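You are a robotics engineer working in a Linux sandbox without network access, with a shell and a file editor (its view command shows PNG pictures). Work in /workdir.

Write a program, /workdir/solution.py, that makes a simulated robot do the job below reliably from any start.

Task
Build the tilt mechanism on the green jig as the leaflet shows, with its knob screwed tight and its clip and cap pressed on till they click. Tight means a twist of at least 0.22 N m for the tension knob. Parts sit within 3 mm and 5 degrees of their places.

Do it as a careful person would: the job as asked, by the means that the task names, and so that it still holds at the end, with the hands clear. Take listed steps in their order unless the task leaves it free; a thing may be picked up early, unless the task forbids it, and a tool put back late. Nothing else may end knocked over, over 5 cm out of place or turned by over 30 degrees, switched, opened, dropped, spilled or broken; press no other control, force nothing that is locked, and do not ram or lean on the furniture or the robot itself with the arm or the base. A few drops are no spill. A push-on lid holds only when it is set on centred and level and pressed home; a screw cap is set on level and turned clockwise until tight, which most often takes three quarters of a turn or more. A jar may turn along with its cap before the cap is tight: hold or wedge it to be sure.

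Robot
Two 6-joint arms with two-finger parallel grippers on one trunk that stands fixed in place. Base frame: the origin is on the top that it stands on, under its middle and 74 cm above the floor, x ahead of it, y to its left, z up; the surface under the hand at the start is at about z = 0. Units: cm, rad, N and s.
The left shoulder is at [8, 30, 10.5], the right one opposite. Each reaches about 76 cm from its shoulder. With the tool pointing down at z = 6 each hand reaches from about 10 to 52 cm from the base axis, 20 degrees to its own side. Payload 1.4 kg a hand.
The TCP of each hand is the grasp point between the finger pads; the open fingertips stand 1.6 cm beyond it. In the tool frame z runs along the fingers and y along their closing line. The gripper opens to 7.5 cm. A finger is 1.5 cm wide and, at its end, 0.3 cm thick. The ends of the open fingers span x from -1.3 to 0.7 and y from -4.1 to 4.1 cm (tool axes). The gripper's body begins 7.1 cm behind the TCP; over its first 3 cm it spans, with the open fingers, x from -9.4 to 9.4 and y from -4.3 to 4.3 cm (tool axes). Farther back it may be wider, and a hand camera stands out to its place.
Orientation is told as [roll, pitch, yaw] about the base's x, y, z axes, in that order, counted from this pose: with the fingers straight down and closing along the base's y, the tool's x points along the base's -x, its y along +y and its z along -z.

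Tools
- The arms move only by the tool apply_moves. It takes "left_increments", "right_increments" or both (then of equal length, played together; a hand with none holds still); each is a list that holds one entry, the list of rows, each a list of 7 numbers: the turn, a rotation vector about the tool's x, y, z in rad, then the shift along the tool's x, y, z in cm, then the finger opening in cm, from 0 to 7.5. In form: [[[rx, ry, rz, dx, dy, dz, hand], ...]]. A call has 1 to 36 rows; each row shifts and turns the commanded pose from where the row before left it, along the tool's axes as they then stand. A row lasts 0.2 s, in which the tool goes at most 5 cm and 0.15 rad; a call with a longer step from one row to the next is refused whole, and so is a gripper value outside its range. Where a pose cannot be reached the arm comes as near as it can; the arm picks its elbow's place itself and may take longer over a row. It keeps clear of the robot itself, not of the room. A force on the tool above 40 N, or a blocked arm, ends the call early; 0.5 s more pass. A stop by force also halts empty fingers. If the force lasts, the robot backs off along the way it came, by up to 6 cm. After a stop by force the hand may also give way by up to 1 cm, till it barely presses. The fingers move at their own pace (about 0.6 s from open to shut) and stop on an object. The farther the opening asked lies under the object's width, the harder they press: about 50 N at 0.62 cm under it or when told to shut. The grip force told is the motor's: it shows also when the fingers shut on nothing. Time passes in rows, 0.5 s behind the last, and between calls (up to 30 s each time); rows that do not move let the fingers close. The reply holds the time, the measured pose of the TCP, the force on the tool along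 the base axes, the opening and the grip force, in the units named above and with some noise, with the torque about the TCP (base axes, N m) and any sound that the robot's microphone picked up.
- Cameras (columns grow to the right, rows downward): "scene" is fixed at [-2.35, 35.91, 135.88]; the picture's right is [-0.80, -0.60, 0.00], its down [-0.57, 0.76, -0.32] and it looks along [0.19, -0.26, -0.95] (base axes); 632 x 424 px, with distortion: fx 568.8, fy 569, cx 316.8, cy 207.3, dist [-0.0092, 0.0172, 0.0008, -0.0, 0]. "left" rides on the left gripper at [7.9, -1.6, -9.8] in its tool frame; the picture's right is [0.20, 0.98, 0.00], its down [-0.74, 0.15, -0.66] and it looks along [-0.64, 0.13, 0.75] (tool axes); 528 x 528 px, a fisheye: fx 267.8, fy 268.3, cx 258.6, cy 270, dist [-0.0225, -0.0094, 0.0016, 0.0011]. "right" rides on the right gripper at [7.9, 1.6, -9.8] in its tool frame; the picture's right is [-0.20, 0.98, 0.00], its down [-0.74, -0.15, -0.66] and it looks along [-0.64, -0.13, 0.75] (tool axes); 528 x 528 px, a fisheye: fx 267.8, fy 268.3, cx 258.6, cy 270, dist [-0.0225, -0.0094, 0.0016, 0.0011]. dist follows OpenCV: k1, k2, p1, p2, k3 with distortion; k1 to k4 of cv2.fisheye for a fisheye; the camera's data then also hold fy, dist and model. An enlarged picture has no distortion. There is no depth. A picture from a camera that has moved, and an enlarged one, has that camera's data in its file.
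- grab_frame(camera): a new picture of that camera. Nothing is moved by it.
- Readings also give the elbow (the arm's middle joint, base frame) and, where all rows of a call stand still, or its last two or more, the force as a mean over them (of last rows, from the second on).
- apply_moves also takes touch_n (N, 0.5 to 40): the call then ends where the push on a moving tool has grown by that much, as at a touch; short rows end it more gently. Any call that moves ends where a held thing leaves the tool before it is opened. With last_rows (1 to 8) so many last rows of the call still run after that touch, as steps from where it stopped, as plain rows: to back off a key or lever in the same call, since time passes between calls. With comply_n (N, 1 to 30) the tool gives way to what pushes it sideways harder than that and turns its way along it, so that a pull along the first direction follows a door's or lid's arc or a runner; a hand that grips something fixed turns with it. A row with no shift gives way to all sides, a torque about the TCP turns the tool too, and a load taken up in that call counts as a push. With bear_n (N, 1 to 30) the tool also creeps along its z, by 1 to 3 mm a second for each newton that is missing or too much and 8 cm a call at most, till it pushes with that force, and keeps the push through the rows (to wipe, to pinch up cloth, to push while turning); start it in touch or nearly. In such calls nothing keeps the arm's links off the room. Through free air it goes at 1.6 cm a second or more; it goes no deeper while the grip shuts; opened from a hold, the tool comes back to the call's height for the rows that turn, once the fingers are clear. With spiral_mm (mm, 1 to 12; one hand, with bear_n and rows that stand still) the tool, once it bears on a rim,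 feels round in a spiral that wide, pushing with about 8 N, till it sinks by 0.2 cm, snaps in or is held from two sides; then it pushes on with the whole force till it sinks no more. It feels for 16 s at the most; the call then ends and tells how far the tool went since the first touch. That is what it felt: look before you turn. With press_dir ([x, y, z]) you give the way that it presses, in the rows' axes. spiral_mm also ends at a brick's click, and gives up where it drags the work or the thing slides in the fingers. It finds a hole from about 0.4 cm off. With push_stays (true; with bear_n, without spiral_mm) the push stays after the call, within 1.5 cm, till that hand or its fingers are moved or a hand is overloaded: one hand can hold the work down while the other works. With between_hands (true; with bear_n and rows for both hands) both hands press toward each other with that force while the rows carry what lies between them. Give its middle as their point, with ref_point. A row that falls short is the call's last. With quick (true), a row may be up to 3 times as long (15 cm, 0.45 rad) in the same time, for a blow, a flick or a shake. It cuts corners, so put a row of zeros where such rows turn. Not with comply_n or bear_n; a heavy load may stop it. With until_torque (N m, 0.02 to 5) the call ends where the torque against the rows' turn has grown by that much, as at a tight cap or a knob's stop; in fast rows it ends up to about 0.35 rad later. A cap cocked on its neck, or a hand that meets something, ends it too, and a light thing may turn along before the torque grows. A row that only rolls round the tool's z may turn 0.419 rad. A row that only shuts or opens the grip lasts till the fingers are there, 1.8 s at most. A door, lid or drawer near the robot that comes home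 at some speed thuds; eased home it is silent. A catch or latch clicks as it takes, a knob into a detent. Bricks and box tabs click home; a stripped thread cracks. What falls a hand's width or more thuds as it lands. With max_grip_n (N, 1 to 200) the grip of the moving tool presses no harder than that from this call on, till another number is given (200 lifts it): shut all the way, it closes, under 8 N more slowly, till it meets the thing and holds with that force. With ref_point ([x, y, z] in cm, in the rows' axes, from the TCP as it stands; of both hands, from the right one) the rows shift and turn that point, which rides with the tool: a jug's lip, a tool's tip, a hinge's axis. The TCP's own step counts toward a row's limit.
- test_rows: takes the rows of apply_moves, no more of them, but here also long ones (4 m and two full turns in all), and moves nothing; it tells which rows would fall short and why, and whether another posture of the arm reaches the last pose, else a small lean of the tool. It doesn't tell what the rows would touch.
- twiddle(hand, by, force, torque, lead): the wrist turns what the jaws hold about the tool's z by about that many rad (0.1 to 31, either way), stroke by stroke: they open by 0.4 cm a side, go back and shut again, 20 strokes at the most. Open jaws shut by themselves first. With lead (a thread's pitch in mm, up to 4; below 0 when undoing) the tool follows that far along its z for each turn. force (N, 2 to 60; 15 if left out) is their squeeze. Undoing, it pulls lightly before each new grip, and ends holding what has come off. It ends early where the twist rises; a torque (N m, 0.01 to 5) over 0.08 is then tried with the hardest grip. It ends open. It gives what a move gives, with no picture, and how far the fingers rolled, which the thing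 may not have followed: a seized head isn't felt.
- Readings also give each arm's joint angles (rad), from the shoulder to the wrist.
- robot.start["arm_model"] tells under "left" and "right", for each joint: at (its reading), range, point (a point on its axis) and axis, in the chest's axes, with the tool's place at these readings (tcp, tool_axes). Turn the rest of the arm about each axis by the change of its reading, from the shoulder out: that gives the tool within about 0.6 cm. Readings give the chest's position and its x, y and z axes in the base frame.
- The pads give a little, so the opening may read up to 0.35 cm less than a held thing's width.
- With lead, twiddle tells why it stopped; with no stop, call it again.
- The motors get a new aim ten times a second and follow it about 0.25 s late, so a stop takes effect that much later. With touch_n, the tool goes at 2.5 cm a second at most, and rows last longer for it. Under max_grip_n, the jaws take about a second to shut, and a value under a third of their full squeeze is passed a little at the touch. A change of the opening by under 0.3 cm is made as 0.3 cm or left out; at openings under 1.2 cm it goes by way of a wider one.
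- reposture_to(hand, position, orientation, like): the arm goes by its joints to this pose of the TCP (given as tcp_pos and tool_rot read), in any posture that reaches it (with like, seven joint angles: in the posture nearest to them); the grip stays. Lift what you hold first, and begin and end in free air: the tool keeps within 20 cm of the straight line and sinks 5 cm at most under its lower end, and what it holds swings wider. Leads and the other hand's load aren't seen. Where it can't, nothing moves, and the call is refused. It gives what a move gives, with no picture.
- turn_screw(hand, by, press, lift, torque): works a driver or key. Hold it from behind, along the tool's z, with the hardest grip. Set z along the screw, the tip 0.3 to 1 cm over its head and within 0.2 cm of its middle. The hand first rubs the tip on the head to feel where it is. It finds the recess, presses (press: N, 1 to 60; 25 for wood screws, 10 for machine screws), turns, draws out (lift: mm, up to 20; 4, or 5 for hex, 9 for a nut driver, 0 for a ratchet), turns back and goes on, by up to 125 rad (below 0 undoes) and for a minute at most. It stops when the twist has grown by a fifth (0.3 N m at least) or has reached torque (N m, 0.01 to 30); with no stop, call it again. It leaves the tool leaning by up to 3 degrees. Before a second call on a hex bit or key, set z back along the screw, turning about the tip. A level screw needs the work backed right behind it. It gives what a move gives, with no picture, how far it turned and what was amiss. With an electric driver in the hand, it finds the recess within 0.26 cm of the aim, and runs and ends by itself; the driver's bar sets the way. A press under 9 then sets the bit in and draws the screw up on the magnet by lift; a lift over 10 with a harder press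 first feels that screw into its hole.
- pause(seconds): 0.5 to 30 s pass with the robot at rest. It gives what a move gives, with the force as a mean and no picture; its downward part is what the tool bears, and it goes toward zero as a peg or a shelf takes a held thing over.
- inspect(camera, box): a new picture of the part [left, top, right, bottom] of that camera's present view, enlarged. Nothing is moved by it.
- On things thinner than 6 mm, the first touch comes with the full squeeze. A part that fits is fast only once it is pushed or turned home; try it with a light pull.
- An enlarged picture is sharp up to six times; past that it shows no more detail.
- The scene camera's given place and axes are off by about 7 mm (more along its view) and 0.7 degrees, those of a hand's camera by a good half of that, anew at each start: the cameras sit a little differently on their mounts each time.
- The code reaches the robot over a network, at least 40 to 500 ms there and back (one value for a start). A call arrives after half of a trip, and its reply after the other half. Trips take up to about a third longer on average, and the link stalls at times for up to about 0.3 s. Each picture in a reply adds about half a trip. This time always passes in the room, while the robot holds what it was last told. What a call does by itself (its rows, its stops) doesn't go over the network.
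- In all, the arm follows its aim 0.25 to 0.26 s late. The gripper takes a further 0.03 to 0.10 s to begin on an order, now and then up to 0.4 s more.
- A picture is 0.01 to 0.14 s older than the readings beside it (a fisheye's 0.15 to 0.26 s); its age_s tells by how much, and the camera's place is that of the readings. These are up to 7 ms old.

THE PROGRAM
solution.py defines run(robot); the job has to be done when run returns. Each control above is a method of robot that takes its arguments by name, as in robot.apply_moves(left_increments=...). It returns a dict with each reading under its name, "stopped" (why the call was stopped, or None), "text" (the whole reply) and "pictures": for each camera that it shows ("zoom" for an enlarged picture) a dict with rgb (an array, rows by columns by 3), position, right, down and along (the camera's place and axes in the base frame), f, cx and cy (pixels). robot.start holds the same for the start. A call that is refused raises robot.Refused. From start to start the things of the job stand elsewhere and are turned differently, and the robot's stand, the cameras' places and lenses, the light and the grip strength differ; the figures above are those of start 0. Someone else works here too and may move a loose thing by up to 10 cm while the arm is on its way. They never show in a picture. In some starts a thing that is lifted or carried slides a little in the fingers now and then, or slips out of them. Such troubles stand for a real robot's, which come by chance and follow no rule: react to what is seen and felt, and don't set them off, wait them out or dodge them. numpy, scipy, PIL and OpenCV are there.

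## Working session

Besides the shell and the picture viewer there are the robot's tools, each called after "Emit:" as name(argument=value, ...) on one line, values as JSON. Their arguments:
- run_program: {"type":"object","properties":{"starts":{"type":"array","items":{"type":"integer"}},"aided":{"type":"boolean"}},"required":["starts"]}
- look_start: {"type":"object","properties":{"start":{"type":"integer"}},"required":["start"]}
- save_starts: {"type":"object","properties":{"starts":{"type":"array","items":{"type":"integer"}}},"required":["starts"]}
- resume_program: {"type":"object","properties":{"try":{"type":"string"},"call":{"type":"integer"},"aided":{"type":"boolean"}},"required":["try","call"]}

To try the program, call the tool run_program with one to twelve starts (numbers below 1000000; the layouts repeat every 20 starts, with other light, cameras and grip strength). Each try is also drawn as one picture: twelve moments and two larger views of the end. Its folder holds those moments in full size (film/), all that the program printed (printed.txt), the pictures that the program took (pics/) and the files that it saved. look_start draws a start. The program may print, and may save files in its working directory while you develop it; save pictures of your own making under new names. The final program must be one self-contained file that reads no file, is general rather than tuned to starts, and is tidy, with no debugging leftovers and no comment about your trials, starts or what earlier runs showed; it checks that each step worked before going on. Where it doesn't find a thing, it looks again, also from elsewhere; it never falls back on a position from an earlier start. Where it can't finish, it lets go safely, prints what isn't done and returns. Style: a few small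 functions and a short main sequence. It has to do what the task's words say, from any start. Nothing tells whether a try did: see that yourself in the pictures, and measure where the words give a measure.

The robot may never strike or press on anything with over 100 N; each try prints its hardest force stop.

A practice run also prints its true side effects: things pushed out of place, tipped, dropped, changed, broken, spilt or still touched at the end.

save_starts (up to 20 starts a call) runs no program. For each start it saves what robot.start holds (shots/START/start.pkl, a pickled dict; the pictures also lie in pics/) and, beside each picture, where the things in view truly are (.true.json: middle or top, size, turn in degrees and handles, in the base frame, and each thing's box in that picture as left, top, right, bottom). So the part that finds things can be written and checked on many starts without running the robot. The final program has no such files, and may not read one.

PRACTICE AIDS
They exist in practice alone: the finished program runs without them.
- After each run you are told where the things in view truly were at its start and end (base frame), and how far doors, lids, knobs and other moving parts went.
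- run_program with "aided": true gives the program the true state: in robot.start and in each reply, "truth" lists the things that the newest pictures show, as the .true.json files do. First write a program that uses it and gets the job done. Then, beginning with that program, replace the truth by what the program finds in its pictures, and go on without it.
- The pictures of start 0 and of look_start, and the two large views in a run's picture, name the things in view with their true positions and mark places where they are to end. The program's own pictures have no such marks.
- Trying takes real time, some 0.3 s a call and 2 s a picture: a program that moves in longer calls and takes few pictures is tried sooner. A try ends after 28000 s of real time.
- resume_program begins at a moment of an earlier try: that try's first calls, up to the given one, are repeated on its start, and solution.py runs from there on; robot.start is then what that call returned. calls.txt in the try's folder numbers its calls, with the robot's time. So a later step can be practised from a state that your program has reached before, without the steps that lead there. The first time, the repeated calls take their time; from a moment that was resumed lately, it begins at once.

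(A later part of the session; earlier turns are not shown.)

```bash
cd /workdir/src; cat e_*.py; cat f_*.py
```

```text
# ---------------------------------------------------------------- searching the table

CELLS = 3
CORNER = np.array([-5.0, -68.0])
CHART = np.dstack([*np.mgrid[0:79 * CELLS, 0:136 * CELLS] / CELLS + CORNER[:, None, None], np.zeros((79 * CELLS, 136 * CELLS))])
LOOSE = np.array([0.3, 0.3, 0.3, 2.0, 2.0, 2.0])
HUES = np.array([[1 / 3, 1 / 3, 1 / 3], [1, -1, 0], [0, 1, -1]], np.float32)


def paint(canvas, outlines):
    """Fills the convex hulls of these lists of (row, column) points."""
    for points in outlines:
        hull = cv2.convexHull(np.clip(16 * points[:, ::-1], -1e6, 1e6).astype(np.int32))
        cv2.fillConvexPoly(canvas, hull, 1, shift=4)
    return canvas


def chart(picture, base, height, known):
    """The table as a map at this height: its colours beside the table's own, and where nothing known is in the way."""
    points, eye = carry(base, CHART + height * Z), picture.pose[:3, 3]
    pixels = picture.pixels(points).reshape(*CHART.shape[:2], 2)
    seen = picture.shows(pixels) & ((points - eye) @ picture.pose[:3, 2] > 0)
    corners = [carry(inv(base) @ place, hull) for shape, place in known + picture.blockers for hull in shape.hulls]
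    eye = carry(inv(base), eye)
    shadows = [eye + (hull - eye) * (eye[2] - height) / np.maximum(eye[2] - hull[:, 2:], 0.5) for hull in corners]
    covered = paint(np.zeros(seen.shape, np.uint8), [(shadow[:, :2] - CORNER) * CELLS for shadow in shadows])
    seen &= cv2.dilate(covered, np.ones((3, 3))) == 0
    colours = sample(picture.tone, pixels) @ HUES.T
    warmth = colours[..., 1] + colours[..., 2]
    table = seen & (warmth > 0.15)
    return colours - (np.median(colours[table], axis=0) if table.any() else 0), seen


def likeness(colours, colour):
    """How much each of these colours is like that one, from 0 to 1."""
    spread = np.r_[colour[3], [0.42 * norm(colour[1:3])] * 2]
    return np.exp(-(((colours - colour[:3]) / spread) ** 2).sum(axis=-1) / 2).astype(np.float32)


def summed(image, area):
    return cv2.filter2D(image, -1, area, borderType=cv2.BORDER_CONSTANT)


def guesses(thing, rest, picture, base, known, count=4):
    """The likeliest poses of a thing that lies as in rest, by its colour and its footprint, as (score, pose), best first."""
    middle = carry(rest, thing.middle)
    rest = shifted(rest, middle * (-1, -1, 0))
    colours, seen = chart(picture, base, middle[2], known)
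    like, seen = likeness(colours, thing.colour) * seen, seen.astype(np.float32)
    half = int((thing.size + 1.5) * CELLS)
    yaws = np.arange(48) * np.pi / 24 if thing.symmetry == 1 or rest[2, 2] < 0.9 else [0.0]
    scores = []
    for yaw in yaws:
        inside = paint(np.zeros((2 * half + 1,) * 2, np.float32),
                       [carry(flat(yaw=yaw) @ rest, hull)[:, :2] * CELLS + half for hull in thing.patch.hulls])
        around = cv2.dilate(inside, np.ones((9, 9))) - cv2.dilate(inside, np.ones((3, 3)))
        means = [summed(like, area) / np.maximum(summed(seen, area), least * area.sum())
                 for area, least in ((inside, 0.7), (around, 0.3))]
        scores.append(means[0] - 2 * means[1])
    best, which, found = np.max(scores, axis=0), np.argmax(scores, axis=0), []
    while len(found) < count and best.max() > max([0.1] + [0.5 * score for score, _ in found]):
        cell = np.unravel_index(np.argmax(best), best.shape)
        found.append((best[cell], base @ flat(CHART[cell], yaws[which[cell]]) @ rest))
        best[norm(CHART - CHART[cell], axis=2) < 1.5 + thing.size / 2] = 0
    return found


def close_ups(camera, thing, guess, reach):
    """New pictures of a thing: an enlarged one, after a whole one if that doesn't show it all."""
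    zoom = camera.look(carry(guess, thing.middle), thing.size + reach + 0.5)
    return [zoom] if zoom.shows(zoom.pixels(carry(guess, thing.patch.skin))).mean() > 0.9 else [camera.look(), zoom]


def examine(camera, thing, guess, known):
    """Fits a thing near a rough guess, which may have it the wrong way round."""
    pictures = close_ups(camera, thing, guess, 2.5)
    starts = (guess, guess @ pivoted(thing.middle, np.pi * Z)) if thing.symmetry == 1 else (guess,)
    turns = {1: (-0.08, 0.08), 2: np.arange(1, 12) * np.pi / 12, 8: (-0.26, 0.26), ROUND: ()}[thing.symmetry]
    spread = thing.spread(guess, 1.5 if thing is JIG else camera.height_error)
    fit = max((locate(thing.shape, pictures, start, spread, 2.5, yawed(start, turns), known) for start in starts), key=merit)
    note("examine", thing.name, getattr(camera, "name"), fit.share, fit.count, fit.pose[:3, 3], np.degrees(heading(fit.pose)), judge(thing, fit.pose))
    show(pictures[-1], (thing.shape, fit.pose))
    return fit


def attitudes(part):
    """Poses in all the ways that a fallen part may lean, with its middle at the origin."""
    rests, hinge = part.falls.rests, part.falls.hinge
    angles = np.arange(0, max(rests) + 0.1, np.pi / 10) if part.symmetry > 2 else np.add.outer(rests, np.arange(-2, 3) * 0.3).ravel()
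    pitches = (0,) if part.symmetry > 2 or part is PIN else (0, -0.2, 0.2)
    yaws = np.arange(0, 2 * np.pi, np.pi / (12 if part.size < 4 else 24))
    return [pose(axes=rot(yaw * Z) @ rot(pitch * np.cross(hinge, Z)) @ rot(angle * hinge)) @ pose(-part.middle)
            for angle in angles for pitch in pitches for yaw in (yaws if angle or part.symmetry <= 2 else yaws[:3])]


def settled(part, fit, pictures, known, obstacles, height_error):
    """Has a loosely fitted part rest on the table if the pictures allow it, else touch what it leans on."""
    middle = carry(fit.pose, part.middle)
    ray, rest = unit(middle - pictures[0].pose[:3, 3]), part.laid(fit.pose)
    rest = shifted(rest, (carry(rest, part.middle) - middle)[2] * (ray / min(ray[2], -0.3) - Z))
    if norm(gap(fit.pose, rest)[:3]) < 0.3 and obstacles.distance(carry(rest, part.shape.skin) + 0.3 * Z).min() > 0:
        resting = refine(part.shape, pictures, rest, part.spread(rest, height_error), (0.3, 0.2, 0.1, 0.06, 0.05), known)
        if merit(resting) > 0.8 * merit(fit):
            return Fit(resting.pose, max(resting.share, fit.share), max(resting.count, fit.count))
    steps = np.outer(np.linspace(-1.5, 1.5, 61), ray)
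    room = obstacles.distance(carry(fit.pose, part.shape.skin) + steps[:, None]).min(axis=1)
    best = np.argmin(np.abs(room) + 0.25 * norm(steps, axis=1))
    return Fit(shifted(fit.pose, steps[best]), fit.share, fit.count) if abs(room[best]) < 0.6 else Fit(fit.pose)


def examine_fallen(camera, part, guess, reach, known, obstacles):
    """Fits a part that may lie anyhow within reach of the guess, on the table or on other things."""
    pictures = close_ups(camera, part, guess, reach)
    sight_line = np.linspace(pictures[0].pose[:3, 3], carry(guess, part.middle), 200)
    ray = unit(sight_line[-1] - sight_line[0])
    point = sight_line[np.argmax(np.r_[obstacles.distance(sight_line[1:]) < 0, True])]
    starts = [shifted(attitude, point - back * ray) for back in (0, 1.5, 3.5) for attitude in attitudes(part)]
    starts = [guess] + slide(part.shape, pictures[0], starts, reach, np.clip(30 / part.size, 4, 14), known, 20)
    reaches = np.geomspace(np.clip(part.size / 6, 0.4, 1.0), 0.05, 7)
    fits = sorted((refine(part.shape, pictures, start, LOOSE, reaches, known) for start in starts), key=merit)
    fit = max((settled(part, fit, pictures, known, obstacles, camera.height_error) for fit in fits[-6:]), key=merit)
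    if part.falls.reversible and fit.pose[2, 2] < 0:
        fit.pose = fit.pose @ part.flip
    note("fallen", part.name, camera.name, fit.share, fit.count, part.disorder(fit.pose), judge(part, fit.pose, np.eye(4)), "est tilt", np.degrees(np.arccos(np.clip(fit.pose[2, 2], -1, 1))))
    show(pictures[-1], (part.shape, fit.pose))
    return fit


def cartons(picture, base, known):
    """Large patches of cardboard, as upright shapes in the base frame."""
    colours, seen = chart(picture, base, 0.0, known)
    brown = (seen & (colours[..., 1] + colours[..., 2] > 0.1)).astype(np.uint8)
    count, labels, sizes, _ = cv2.connectedComponentsWithStats(cv2.morphologyEx(brown, cv2.MORPH_OPEN, np.ones((3, 3))))
    boxes = Shape()
    for label in range(1, count):
        points = CHART[labels == label]
        if sizes[label, cv2.CC_STAT_AREA] > 50 * CELLS ** 2 and points[:, 0].max() > CHART[-3, 0, 0]:
            outline = points[ConvexHull(points[:, :2]).vertices]
            boxes.solid(np.vstack([outline, outline + 10 * Z]))
    return boxes


# ---------------------------------------------------------------- planning

RAISE = 2.5
HOPELESS = 40


def backed(tools, by=6.5):
    """These tool poses drawn back along the fingers."""
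    return tools @ pose(-by * Z)


def hand_shapes(arm, width):
    return [(hand_shape(round(min(width, 7.5), 1), arm.side), np.eye(4)), (camera_shape(arm.side), np.eye(4))]


def clearance(tools, movers, obstacles):
    """For each tool pose, the least distance of the shapes that ride with the tool from the obstacles' edges."""
    result = np.empty(len(tools))
    for index, tool in enumerate(tools):
        near = carry(inv(tool), obstacles.skin[norm(obstacles.skin - tool[:3, 3], axis=1) < 22])
        result[index] = min(shape.distance(carry(inv(place), near)).min(initial=9.0) for shape, place in movers)
    return result


def intrusion(tools, movers, obstacles):
    """For each tool pose, how far the hand's corners dig into the obstacles or the table; its body keeps a margin."""
    corners = np.vstack([hull for shape, _ in movers for hull in shape.hulls])
    placed = corners @ np.swapaxes(tools[:, :3, :3], 1, 2) + tools[:, None, :3, 3]
    return np.maximum(0, np.where(corners[:, 2] < -2, 0.6, 0) - obstacles.distance(placed)).max(axis=1)


def strain(arm, tools, lift, width, obstacles):
    """How awkward these tool poses are, also shifted by lift and drawn back; infinite where they can't be taken."""
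    movers, cost = hand_shapes(arm, width), np.full(len(tools), np.inf)
    lean = np.arccos(np.clip(-tools[:, 2, 2], -1, 1))
    good = np.flatnonzero(lean < 1.2)
    good = good[intrusion(tools[good], movers, obstacles) < 0.3]
    if len(good):
        joints, slack = arm.reach(tools[good])
        good, joints, slack = good[slack > 0.05], joints[slack > 0.05], slack[slack > 0.05]
    if len(good):
        tools, lean = tools[good], lean[good]
        stations = np.array([tools, shifted(tools, lift), backed(tools, 3.0), backed(tools)])
        slacks = arm.reach(stations[1:], np.array([joints] * 3))[1]
        slack = np.minimum(slack, slacks[:2].min(axis=0))
        room = np.min([clearance(poses, movers, obstacles) for poses in stations], axis=0)
        cost[good] = (np.where(slack > 0.05, 10 * np.maximum(0, 0.2 - np.clip(slacks[2], -0.1, slack)), np.inf)
                      + 0.15 * joints[:, 5] ** 2 + lean / 2 + 4 * np.maximum(0, lean - 0.5)
                      + 1.5 * np.maximum(0, 1.0 - room) + 40 * np.maximum(0, 0.1 - room)
                      + 40 * intrusion(tools, movers, obstacles))
    return cost


def withdrawn(arm, tool):
    """The tool's pose drawn back along the fingers, less far where the arm's reach ends."""
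    tools = np.array([backed(tool, by) for by in (6.5, 5.0, 4.0, 3.0)])
    return tools[np.argmax(np.r_[arm.reach(tools[:-1])[1] > 0.04, True])]


class Plan:
    """Which arm takes a part and how, where it brings it, and how the part tips as the fingers close."""

    def __init__(self, cost=np.inf, arm=None, hold=None, grasp=None, goal=None):
        self.cost, self.arm, self.hold, self.grasp, self.goal = cost, arm, hold, grasp, goal
        self.tilt, self.seats = np.eye(4), False

    def tool_on(self, place):
        return place @ self.tilt @ self.grasp


def lift_off(part, place, obstacles):
    """The step up that gets the part clear of what it lies among."""
    lifts = np.outer(np.arange(RAISE, 13), Z)
    room = clearance([shifted(place, lift) for lift in lifts], [(part.shape, np.eye(4))], obstacles)
    return lifts[np.argmax(room > 0.4) if part.disorder(place) == 2 else 0]


def play_at(part, place):
    """By how much the fingers open wider than the part."""
    return 1.4 if part.disorder(place) == 2 else 2.0


def survey_grasps(ways, place, lift, play, obstacles):
    """For each arm and hold, the strain of each grasp on a part at this place; ways tells which grasps to try."""
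    tables = {}
    for (arm, hold), wanted in ways.items():
        wanted = np.broadcast_to(wanted, hold.grasps.shape[:2])
        tables[arm, hold] = np.full(wanted.shape, np.inf)
        tables[arm, hold][wanted] = strain(arm, place @ hold.grasps[wanted], lift, hold.width + play, obstacles) + hold.cost / 2
    return tables


def best_plan(part, taking, leaving, goal):
    """The easiest grasp that serves both for taking the part and for leaving it at goal."""
    best = Plan()
    for (arm, hold), costs in taking.items():
        for turn in range(part.symmetry):
            total = costs + np.roll(leaving[arm, hold], -turn * ROUND // part.symmetry, axis=0)
            index = np.unravel_index(np.argmin(total), total.shape)
            if total[index] < best.cost:
                best = Plan(total[index], arm, hold, hold.grasps[index], goal @ flat(yaw=2 * np.pi * turn / part.symmetry))
    return best


def free_spots(part, angle, obstacles):
    """Poses on the table before and beside the jig, tipped by this angle, where the part has room around it."""
    yaws = np.arange(8) * np.pi / 4 if angle else np.arange(-2, 3) * np.pi / 4 + heading(part.seat) if part.symmetry == 1 else [0]
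    tipped = part.tipped(angle)
    tipped = shifted(tipped, carry(tipped, part.middle) * (-1, -1, 0)) if angle else tipped
    spots = np.array([flat((x, y, 0), yaw) @ tipped for x in np.arange(-22, 3, 4) for y in np.arange(-24, 25, 4) for yaw in yaws])
    room = clearance(spots, [(part.shape, np.eye(4))], obstacles)
    return spots[np.argsort(-np.minimum(room, 5) + norm(spots[:, :3, 3] + 12 * X, axis=1) / 50)[:min(32, (room > 2).sum())]]


def release_angles(part, start):
    """How the part may be tipped when it is put down on the way: it stands up from a small tilt by itself."""
    if part.disorder(start) == 0:
        return () if part.lying else (0,)
    if part.lying or len(part.falls.rests) == 1:
        return part.falls.rests
    return (0, 0.4, SIDE, 1.7) if part.symmetry > 2 else (0, 0.4, -0.4, SIDE, -SIDE)


def plan_from(arms, part, start, obstacles):
    """The easiest way to bring the part from start to its seat, or else to a spot from which that is easier."""
    holds = part.holds + (part.falls.holds if part.disorder(start) else [])
    ways = {(arm, hold): hold.allowed for arm in arms for hold in holds}
    taking = survey_grasps(ways, start, lift_off(part, start, obstacles), play_at(part, start), obstacles)
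    seating = survey_grasps(ways, part.seat, part.before(1.3), 0.8, obstacles)
    seating = {(arm, hold): costs + 25 * hold.cost ** 2 for (arm, hold), costs in seating.items()}
    best = best_plan(part, taking, seating, part.seat)
    best.cost, best.seats = best.cost + 7 * part.disorder(start), True
    least = min(costs.min() for costs in taking.values())
    usable = {(arm, hold): hold.allowed & (costs < HOPELESS).any(axis=0) for (arm, hold), costs in taking.items()}
    for angle in release_angles(part, start) if best.cost > 4.0 else ():
        for spot in free_spots(part, angle, obstacles):
            rest = part.laid(spot)
            detour = 1.5 + 7 * part.disorder(rest)
            if best.cost < max(4.5, least + detour + 2.5) or least > HOPELESS:
                break
            plan = best_plan(part, taking, survey_grasps(usable, spot, RAISE * Z, 1.0, obstacles), spot)
            if plan.cost + detour < best.cost:
                onward = survey_grasps(ways, rest, RAISE * Z, 2.0, obstacles)
                plan.cost += detour + min(best_plan(part, onward, seating, part.seat).cost, righting(part, rest, onward))
                best = min(best, plan, key=lambda one: one.cost)
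    return best


def righting(part, rest, taking):
    """The strain of taking a part that lies on its side so that it can be stood up."""
    if part.lying or not part.disorder(rest):
        return np.inf
    return 5 + min(costs[:, np.abs(hold.leans) < 1.1].min() for (_, hold), costs in taking.items())


def plan_carry(arms, part, start, obstacles):
    """Plans the carry. At the end of the reach the hand may come in aslant, so that the lever rolls into its grip."""
    tilts = [np.eye(4), part.flip] if part.falls.reversible and start[2, 2] < 0.5 else [np.eye(4)]
    if part is LEVER:
        tilts += [shifted(pivoted(part.holds[0].point, roll * X), 1.3 * abs(roll) * Z) for roll in (0.15, -0.15, 0.3, -0.3)]
    for _ in range(8):
        best = Plan()
        for tilt in tilts:
            plan = plan_from(arms, part, start @ tilt, obstacles)
            plan.tilt = tilt
            best = min(best, plan, key=lambda one: one.cost)
            if best.cost < 7 or (part is LEVER and best.cost < HOPELESS):
                break
        if best.cost > HOPELESS:
            break
        ends = ((best.tool_on(start), RAISE * Z), (best.goal @ best.grasp, part.before(1.3) if best.seats else RAISE * Z))
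        if all(best.arm.can_take([withdrawn(best.arm, tool), tool, shifted(tool, lift)]) for tool, lift in ends):
            return best
    raise Trouble(f"no hand can take the {part.name} where it lies")


def route(arm, goal, load, obstacles):
    """Postures that lead to the goal over all obstacles, rising no more than that takes."""
    end, slack = arm.solve(goal)
    if slack < 0:
        arm.taboos.append(goal)
        raise Trouble(f"the {arm.name} arm can't reach its goal")
    movers = hand_shapes(arm, arm.width) + load
    best = (-np.inf, [end])
    for first, second in sorted(itertools.product(np.arange(5) * 0.11, repeat=2), key=sum):
        postures = [np.maximum(joints - rise * np.eye(6)[1], arm.chain.limits[:, 0] + 0.05)
                    for joints, rise in ((arm.joints, first), (end, second))] + [end]
        tools = arm.forward(np.vstack([np.linspace(a, b, 2 + int(np.abs(b - a).max() / 0.06))
                                       for a, b in zip([arm.joints] + postures, postures)]))[0]
        height = np.min([(tools @ place @ np.c_[shape.skin, np.ones(len(shape.skin))].T)[:, 2].min(axis=1)
                         for shape, place in movers], axis=0)
        room = np.minimum(clearance(tools, movers, obstacles), height - 2.0)
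        away = [norm(gap(ending, tools) * [8, 8, 8, 1, 1, 1], axis=1) for ending in tools[[0, -1]]]
        needed = np.minimum(2.0, np.minimum(room[0] + 0.25 * away[0], room[-1] + 0.25 * away[1]) - 0.3)
        best = max(best, ((room - needed).min(), postures), key=lambda option: option[0])
        if best[0] > 0:
            break
    return best[1]
```

```bash
cd /workdir/src; cat g_*.py; cat h_*.py
```

```text
# ---------------------------------------------------------------- the work cell

SURE = 0.75
EMPTY = 0.3
LEAST_SHARE = {JIG: 0.4, STOP: 0.55, LEVER: 0.45, HOUSING: 0.45, PIN: 0.45, CLIP: 0.25, CUP: 0.55, SPRING: 0.45, DISC: 0.6,
               KNOB: 0.38, CAP: 0.4}
SEARCH_ORDER = [CLIP, SPRING, CAP, PIN, HOUSING, KNOB, LEVER, CUP, DISC, STOP]


class SceneCamera:
    name, height_error = "scene", 0.15

    def __init__(self, robot):
        self.robot, self.pose = robot, camera_pose(robot.start["pictures"]["scene"])

    def look(self, point=None, radius=0.0):
        return shoot(self.robot, self.name, self.pose, point, radius)


class Cell:
    """The arms, the scene camera, the part in hand, and where everything else is believed to be."""

    def __init__(self, robot):
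        self.arms, self.scene = [Arm(robot, "left"), Arm(robot, "right")], SceneCamera(robot)
        self.base, self.places, self.fixtures, self.fallen, self.load = np.eye(4), {}, {ROBOT: np.eye(4)}, {}, None

    def take_origin(self, jig):
        """From now on, tells all poses in the jig's frame."""
        self.base = inv(flat(jig[:3, 3] * (1, 1, 0), heading(jig)))
        self.places, self.fixtures = {JIG: np.eye(4)}, {ROBOT: self.base}
        self.scene.pose = self.base @ self.scene.pose
        for arm in self.arms:
            arm.base = self.base

    def shapes(self, but=None):
        return [(thing.shape, place) for thing, place in self.places.items() if thing is not but]

    def obstacles(self, but=None):
        """The table and all that is known to be on it, as one shape."""
        world = Shape()
        world.solids.append(np.array([[0, 0, 1.0, 0]]))
        for shape, place in self.shapes(but) + list(self.fixtures.items()):
            world.add(shape, place)
        return world

    def travel(self, arm, goal):
        """Moves the other arm out of the way and this one to the goal."""
        for other in self.arms:
            if other is not arm:
                self.park(other)
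        self.swing(arm, goal)

    def swing(self, arm, goal):
        load = [(self.load.part.shape, self.load.held)] if self.load and self.load.arm is arm else []
        for _ in range(2):
            free = arm.swing(route(arm, goal, load, self.obstacles()))
            if load and arm.width < EMPTY:
                raise Trouble(f"the {self.load.part.name} has slipped out of the fingers")
            if free:
                return
        arm.taboos.append(goal)
        raise Trouble(f"the {arm.name} arm is held up on its way")

    def park(self, arm):
        goal = arm.base @ hand_pose((8, 52 * arm.side, 17), 1.45 * arm.side, 0.2)
        if norm(gap(arm.tool, goal)[3:]) > 6:
            self.swing(arm, goal)


def view_of(cell, arm, point):
    """A tool pose from which the hand camera looks down on this point, or None."""
    out = point - carry(arm.base, arm.chain.points[0])
    for height, lean in itertools.product((30, 26, 22), (0.2, 0.35, 0.05, 0.5, -0.1, 0.65)):
        axes = hand_pose(Z, np.arctan2(out[1], out[0]), lean)[:3, :3]
        ray = axes @ (-0.25, 0, 0.97)
        tool = pose(point + ray * height / ray[2] - axes @ arm.given_mount[:3, 3], axes)
        room = min(clearance([tool], hand_shapes(arm, 7.5), cell.obstacles())[0], tool[2, 3] - 10)
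        if room > 4 and arm.reach(tool)[1] > 0.08 and arm.can_take([tool]):
            return tool
    return None


def overlook(cell, arm, points):
    """Yields the arm each time that its camera looks down on another of these points."""
    for point in points:
        tool = view_of(cell, arm, point)
        if tool is not None:
            arm.fingers(7.5)
            cell.travel(arm, tool)
            arm.rest()
            yield arm


def lookouts(cell):
    """Yields cameras that overlook the table: the scene camera, then the hands' cameras from place to place."""
    for arm in cell.arms:
        cell.park(arm)
    arm.rest()
    yield cell.scene
    for arm in cell.arms:
        points = [(x, y * arm.side, 0) for x, y in ((22, 48), (46, 42), (28, 26), (48, 20), (38, 2), (18, 8))]
        yield from overlook(cell, arm, carry(cell.base, points))


def search(cell, camera, thing, near=None):
    """Looks closely at the likely places in the camera's view, or at those near a pose; the thing's pose, or None."""
    picture, fallen = camera.look(), thing in cell.fallen
    fixtures = [item for item in cell.fixtures.items() if item[0] is not REST]
    known = cell.shapes(thing) + fixtures

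    def fit_near(guess, reach):
        if fallen:
            return examine_fallen(camera, thing, guess, reach, known, cell.obstacles(thing))
        return examine(camera, thing, guess, known)

    best = Fit(None) if near is None else fit_near(near, 6.0)
    rest, masks = (thing.tipped(thing.falls.rests[0]), fixtures) if fallen else (pose(thing.lying * Z), known)
    for score, guess in guesses(thing, rest, picture, cell.base, masks) if best.share < SURE else ():
        if near is not None and norm(carry(guess, thing.middle) - carry(near, thing.middle)) > 14:
            continue
        note("guess", thing.name, float(score), guess[:3, 3])
        best = max(best, fit_near(guess, 2.5), key=lambda fit: fit.share * (fit.count > 15))
        if best.share > SURE:
            break
    expected = near is not None and best.count > 15 and norm(gap(near, best.pose)[3:]) < 1.5
    return best.pose if best.share > LEAST_SHARE[thing] * (0.75 if expected else 1) and best.count > 15 else None


def remember(cell, thing, place):
    cell.places[thing] = place
    if thing is PIN and not PIN.disorder(place):
        cell.fixtures[REST] = place


def find(cell, things, cameras, near=None):
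    """Searches with these cameras, one after another, until all these things have a place."""
    for camera in cameras if any(thing not in cell.places for thing in things) else ():
        for thing in things:
            place = None if thing in cell.places else search(cell, camera, thing, near)
            if place is not None:
                remember(cell, thing, place)
        if all(thing in cell.places for thing in things):
            break


def survey(cell):
    """Finds the jig, what stands behind it and the parts, as far as the scene camera shows them."""
    find(cell, [JIG], (cell.scene for _ in lookouts(cell)))
    if JIG not in cell.places:
        raise Trouble("the green jig is nowhere to be seen")
    cell.take_origin(cell.places[JIG])
    judge.base = cell.base
    fit = locate(JIG.shape, [cell.scene.look(np.zeros(3), 18)], np.eye(4), [0.012] * 3 + [1.5] * 3, 2.0)
    note("scene jig", fit.share, gap(np.eye(4), fit.pose))
    if fit.share > LEAST_SHARE[JIG]:
        cell.scene.pose = inv(fit.pose) @ cell.scene.pose
    picture = cell.scene.look()
    fit = locate(LEAFLET, [picture], pose(24 * X), [0.01, 0.01, 0.1, 15, 15, 0.5], 16,
                 yawed(pose(24 * X), (-0.12, -0.08, -0.04, 0.04, 0.08, 0.12)))
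    note("leaflet", fit.share, fit.pose[:3, 3])
    if fit.share > 0.35:
        cell.fixtures[LEAFLET] = fit.pose
    cell.fixtures[cartons(picture, cell.base, cell.shapes() + list(cell.fixtures.items()))] = cell.base
    find(cell, SEARCH_ORDER, [cell.scene])


def study_fingers(arm):
    """Finds how the hand camera sits, from pictures of the fingers."""
    for opening in (2.0, 4.0, 6.0):
        arm.fingers(opening)
        arm.rest()
        pictures = [Picture(picture.data, arm.given_mount) for picture in (arm.look(arm.tool[:3, 3], 4.5), arm.look())]
        fit = locate(hand_shape(round(arm.width, 2), arm.side), pictures, np.eye(4), [0.007] * 3 + [0.8] * 3, 1.6)
        note("fingers", arm.name, fit.share, gap(np.eye(4), fit.pose), arm.width)
        arm.finger_fit = max(fit, arm.finger_fit or fit, key=lambda one: one.share)
    arm.calibrate()


def viewpoints(cell, arm, count):
    """Tool poses from which the jig is seen, as unlike each other as the arm allows."""
    bearing = np.arctan2(*-carry(arm.base, arm.chain.points[0])[1::-1])
    tools = []
    for yaw, lean, roll, height in itertools.product((0, -0.5, 0.5, -1.0, 1.0), (0.35, 0.1, 0.55), (0, -0.3, 0.3), (24, 28)):
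        axes = hand_pose(Z, bearing + yaw, lean)[:3, :3] @ rot(X * roll)
        ray = axes @ (-0.36, 0, 0.93)
        tools.append(pose(ray * height / ray[2] - axes @ arm.given_mount[:3, 3], axes))
    tools = np.array(tools)
    joints, slack = arm.reach(tools)
    good = (slack > 0.08) & (tools[:, 2, 3] > 13) & (clearance(tools, hand_shapes(arm, 7.5), cell.obstacles()) > 4.5)
    if not good.any():
        raise Trouble(f"the {arm.name} hand can't get over the jig")
    tools, joints, chosen = tools[good], joints[good], [0]
    while len(chosen) < count:
        chosen.append(np.argmax(norm(joints[:, None] - joints[chosen], axis=2).min(axis=1)))
    return tools[chosen]


def study_jig(cell, arm):
    """Calibrates the arm on several views of the jig."""
    arm.fingers(7.5)
    for tool in viewpoints(cell, arm, 12):
        cell.travel(arm, tool)
        arm.rest()
        picture = arm.look()
        reach = 6.0 if len(arm.views) < 3 else 3.0
        fit = locate(JIG.shape, [picture], np.eye(4), [0.1] * 3 + [3.0] * 3, reach, yawed(np.eye(4), (-0.07, 0.07)))
        note("view", arm.name, fit.share, gap(np.eye(4), fit.pose))
        if fit.share > 0.6:
            arm.views.append((arm.joints, inv(fit.pose) @ picture.pose))
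            arm.calibrate()
        if len(arm.views) == 7:
            break
    if len(arm.views) < 4:
        raise Trouble(f"the {arm.name} camera doesn't see the jig")


# ---------------------------------------------------------------- handling a part

PADS = np.array([0.2, 0.0, 1.0])
NOSE = {PIN: 8.25 * X}
FIXED = np.r_[[0.02] * 3, [0.5] * 3]
IN_HAND = np.array([0.01, 0.03, 0.02, 0.15, 0.03, 0.1])
SLID = np.array([0.02, 0.15, 0.04, 0.6, 0.05, 0.6])


def sight(cell, arm, part, guess, reach):
    """Fits a part near its guessed pose in new pictures of the hand camera."""
    arm.rest()
    pictures = close_ups(arm, part, guess, reach)
    fit = locate(part.shape, pictures, guess, part.spread(guess, arm.height_error), reach, blockers=cell.shapes(part))
    fit.pose = part.turned_like(fit.pose, guess)
    note("sight", part.name, fit.share, fit.count, gap(guess, fit.pose), fit.pose[2, 3])
    show(pictures[-1], (part.shape, fit.pose))
    return fit


def grip_spread(tool, place, spread):
    """The covariance of a held part's pose, from a spread that is told about the pads, in the tool's axes."""
    link = np.kron(np.eye(2), tool[:3, :3])
    link[3:, :3] = np.cross(tool[:3, :3].T, place[:3, 3] - carry(tool, PADS)).T
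    return link @ np.diag(spread ** 2) @ link.T


class Load:
    """A part in a hand: its pose in the tool's frame, where it is to go, and the jig's pose as that arm sees it."""

    def __init__(self, part, plan, origin):
        self.part, self.arm, self.hold, self.goal, self.seats = part, plan.arm, plan.hold, plan.goal, plan.seats
        held = inv(self.arm.tool) @ origin @ plan.tilt
        self.held = self.taken = shifted(held, -Y * carry(held, plan.hold.point)[1])
        self.jig, self.origin, self.grasp, self.arm.sounds = np.eye(4), origin @ plan.tilt, inv(held), []

    @property
    def pose(self):
        return self.arm.tool @ self.held

    @property
    def clicked(self):
        """Whether the part has snapped in, and hasn't popped out again."""
        return "snap" in "".join(self.arm.sounds).split("pop")[-1]

    def tool_at(self, shift):
        """The tool's pose when the part is this far from its goal."""
        return self.jig @ shifted(self.goal, shift) @ inv(self.held)

    def offset(self):
        return gap(self.jig @ self.goal, self.pose)[3:] @ self.jig[:3, :3]

    def left(self):
        """How far the part still has to go along its way."""
        return -self.offset() @ self.part.way

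    def check(self):
        if not 0.8 * self.hold.width - 0.1 < self.arm.width < self.hold.width + 0.4:
            raise Trouble(f"the {self.part.name} isn't between the fingers")

    def refit(self, pictures, others):
        """Finds how the part sits in the fingers; only a clearly better fit shows that it has slid."""
        shape, tool = self.part.shape, self.arm.tool
        taken = tool @ self.taken
        fit = refine(shape, pictures, self.pose, grip_spread(tool, taken, IN_HAND), (0.15, 0.1, 0.06, 0.05), others, taken)
        angles = (0.05, 0.12, 0.2, 0.3, 0.42, 0.55, 0.7, 0.85)[:8 if self.part.size > 4 else 3]
        swung = [tool @ pivoted(PADS, angle * way) @ self.held for angle in angles for way in (Y, -Y)]
        slid = locate(shape, pictures, self.pose, grip_spread(tool, self.pose, SLID), 0.9, swung, others)
        has_slid = merit(slid) > 1.2 * merit(fit) + 8
        note("   refit", fit.share, fit.count, gap(self.taken, inv(tool) @ fit.pose), "slid", slid.share, slid.count, gap(self.taken, inv(tool) @ slid.pose), "TAKEN" * bool(has_slid))
        self.held = inv(tool) @ (slid if has_slid else fit).pose
        if has_slid:
            self.taken = self.held
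        if norm(rotvec(self.grasp @ self.held)) > 0.35:
            raise Trouble(f"the {self.part.name} has swung round in the fingers")


def find_again(cell, part):
    """Looks for a part that has no place: first around where it has fallen, then everywhere."""
    if part in cell.fallen and part not in cell.places:
        near = part.laid(cell.fallen[part])
        point = carry(near, part.middle)
        for arm in sorted(cell.arms, key=lambda one: norm(one.tool[:3, 3] - point)):
            find(cell, [part], overlook(cell, arm, (point, point + (5, -5 * arm.side, 0))), near)
    find(cell, [part], lookouts(cell))
    if part not in cell.places:
        raise Trouble(f"the {part.name} is nowhere to be seen")


def hover(cell, part):
    """Brings a hand over the part; where it has been moved, finds it again and plans anew."""
    for _ in range(6):
        find_again(cell, part)
        expected = cell.places[part]
        plan = plan_carry(cell.arms, part, expected, cell.obstacles(part))
        arm = plan.arm
        note("plan", part.name, plan.cost, plan.arm.name, plan.hold.width, heading(cell.places[part] @ plan.grasp @ pose(axes=DOWN)), np.arccos(-plan.grasp[2, 2]), plan.goal[:3, 3], rotvec(plan.tilt), 'goal tilt', np.arccos(np.clip(plan.goal[2, 2], -1, 1)), plan.seats)
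        arm.fingers(plan.hold.width + play_at(part, expected))
        cell.travel(arm, withdrawn(arm, plan.tool_on(expected)))
        arm.rest()
        del cell.places[part]
        place = search(cell, arm, part, expected)
        if place is not None:
            remember(cell, part, part.turned_like(place, expected))
            note("hover", gap(expected, cell.places[part]))
            moved = norm(gap(expected, cell.places[part]) * [12, 12, 12, 1, 1, 1])
            if moved < 2.5 and part.disorder(place) == part.disorder(expected):
                return plan
    raise Trouble(f"the {part.name} keeps turning up elsewhere")


def pick(cell, part):
    """Takes the part up in such a way that it can be brought on."""
    plan = hover(cell, part)
    arm, place = plan.arm, cell.places.pop(part)
    cell.fallen[part] = place
    for back, within in ((2.0, 0.3), (0.0, 0.1)):
        arm.settle(backed(plan.tool_on(place), back), within)
        fit = sight(cell, arm, part, place, 0.6)
        if fit.share < 0.25 or norm(gap(place, fit.pose)[3:]) > 1.0:
            raise Trouble(f"the {part.name} is no longer under the hand")
        place = fit.pose
    arm.settle(plan.tool_on(place), 0.2)
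    load = Load(part, plan, place)
    arm.fingers(0, max_grip_n=plan.hold.force)
    arm.rest()
    note("grip", arm.width, arm.reply[arm.name + "_gripper_force"], arm.force, load.held[:3, 3])
    load.check()
    cell.load = load
    arm.glide(shifted(arm.tool, lift_off(part, place, cell.obstacles())))
    arm.rest()
    load.check()
    pictures = close_ups(arm, part, load.pose, 0.5)
    load.refit(pictures, cell.shapes())
    show(pictures[-1], (part.shape, load.pose))
    return load


def let_go(cell):
    """Opens the fingers a little and draws them back."""
    load, cell.load = cell.load, None
    load.arm.fingers(load.hold.width + 0.9, max_grip_n=200)
    cell.places[load.part] = load.goal
    load.arm.glide(withdrawn(load.arm, load.arm.tool))


def set_down(cell, place):
    """Puts the held part down at this place off the jig; where it has swung, the table turns it back."""
    load = cell.load
    hanging = -carry(place @ load.grasp @ load.held, load.part.shape.skin)[:, 2].min()
    if hanging > 0.7:
        load.held = inv(load.grasp)
    load.goal, load.jig = place, np.eye(4)
    cell.travel(load.arm, load.tool_at((RAISE + max(0.0, hanging)) * Z))
    load.arm.glide(load.tool_at(0.8 * Z))
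    load.arm.settle(load.tool_at(0.1 * Z), 0.2, pace=0.4)
    let_go(cell)
    cell.fallen[load.part] = place
    if place[2, 2] < 0.99 and place[2, 3] < 3:
        cell.places[load.part] = load.part.laid(place)


def observe(cell, load, point):
    """Finds the jig and the held part in new pictures."""
    arm, part = load.arm, load.part
    arm.rest()
    load.check()
    pictures = [arm.look(), arm.look(point, 4.0)]
    others = [(shape, load.jig @ place) for shape, place in cell.shapes(JIG)]
    seen = refine(JIG.shape, pictures, load.jig, FIXED, (0.4, 0.25, 0.15, 0.1, 0.06, 0.05), others + [(part.shape, load.pose)])
    load.jig = seen.pose
    note("   jig", seen.share, seen.count, gap(np.eye(4), load.jig))
    load.refit(pictures if part.size > 4 else pictures[::-1], [(shape, load.jig @ place) for shape, place in cell.shapes()])
    load.pictures = pictures


def align(cell, load, shift):
    """Brings the held part near its goal plus shift, by sight."""
    for _ in range(4):
        observe(cell, load, carry(load.jig @ shifted(load.goal, shift), NOSE.get(load.part, 0 * X)))
        miss = gap(load.arm.tool, load.tool_at(shift))
        note("align", "miss", miss, judge(load.part, load.pose, load.jig))
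        if norm(miss * [8, 8, 8, 1, 1, 1]) < 0.3:
            break
        load.arm.settle(load.tool_at(shift), 0.15, pace=0.7)
    show(load.pictures[1], (JIG.shape, load.jig), (load.part.shape, load.pose)); show(load.pictures[0], (JIG.shape, load.jig), (load.part.shape, load.pose)); del load.pictures


def rub(arm, way, angle, reach):
    """Moves the hand to and fro across the way that it pushes."""
    across = rot(way * angle) @ circle(way, 1)[0]
    arm.play([shifted(arm.aim, reach * np.sin(row * np.pi / 4) * across) for row in range(1, 9)])


def slide_in(load, aside, until):
    """Steers the part to its mouth and feeds it on till it is that far from its seat, with a few rubs where it catches."""
    arm, way = load.arm, load.part.way
    ahead, lag = arm.error(shifted(arm.tool, way))[3:], 0.4 + 0.45 * norm(way[:2])
    hanging, rubs = min(0.0, gap(arm.reading, arm.aim)[3:] @ ahead), 0
    for _ in range(70):
        load.check()
        left, behind = load.left(), gap(arm.reading, arm.aim)[3:] @ ahead - hanging
        note("   push", left, "lag", behind, "off", gap(load.jig @ load.goal, load.pose), arm.force, arm.width)
        if left < until + 0.1 or (behind > lag and rubs >= (1 if left < until + 0.3 else 2 if left > load.part.mouth - 0.4 else 6)):
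            break
        if behind > lag:
            rub(arm, ahead / norm(ahead), 1.57 * rubs + 0.5 * (rubs // 2), 0.3 + 0.04 * rubs)
            rubs += 1
        elif left > load.part.mouth + 0.1:
            arm.move(np.r_[0, 0, 0, 0.2 * ahead] + 0.6 * arm.error(load.tool_at(aside - left * way)), 0.3)
        else:
            arm.move(np.r_[0, 0, 0, ahead * min(0.5, lag + 0.15 - behind)], 0.3)
    return left < until + 0.5


def press(load, most, far):
    """Pushes the part's way till it clicks, the tool has gone that far or trails its command by most."""
    arm, way = load.arm, load.part.way
    start, ahead = arm.tool, arm.error(shifted(arm.tool, way))[3:]
    for _ in range(30):
        behind, gone = gap(arm.reading, arm.aim)[3:] @ ahead, gap(start, arm.tool)[3:] @ way
        note("   press", gone, far, "lag", behind, "off", gap(start, arm.tool), arm.force, arm.width)
        if behind > most or gone > far or load.clicked or not arm.move(np.r_[0, 0, 0, ahead * 0.3], 0.3):
            break
```

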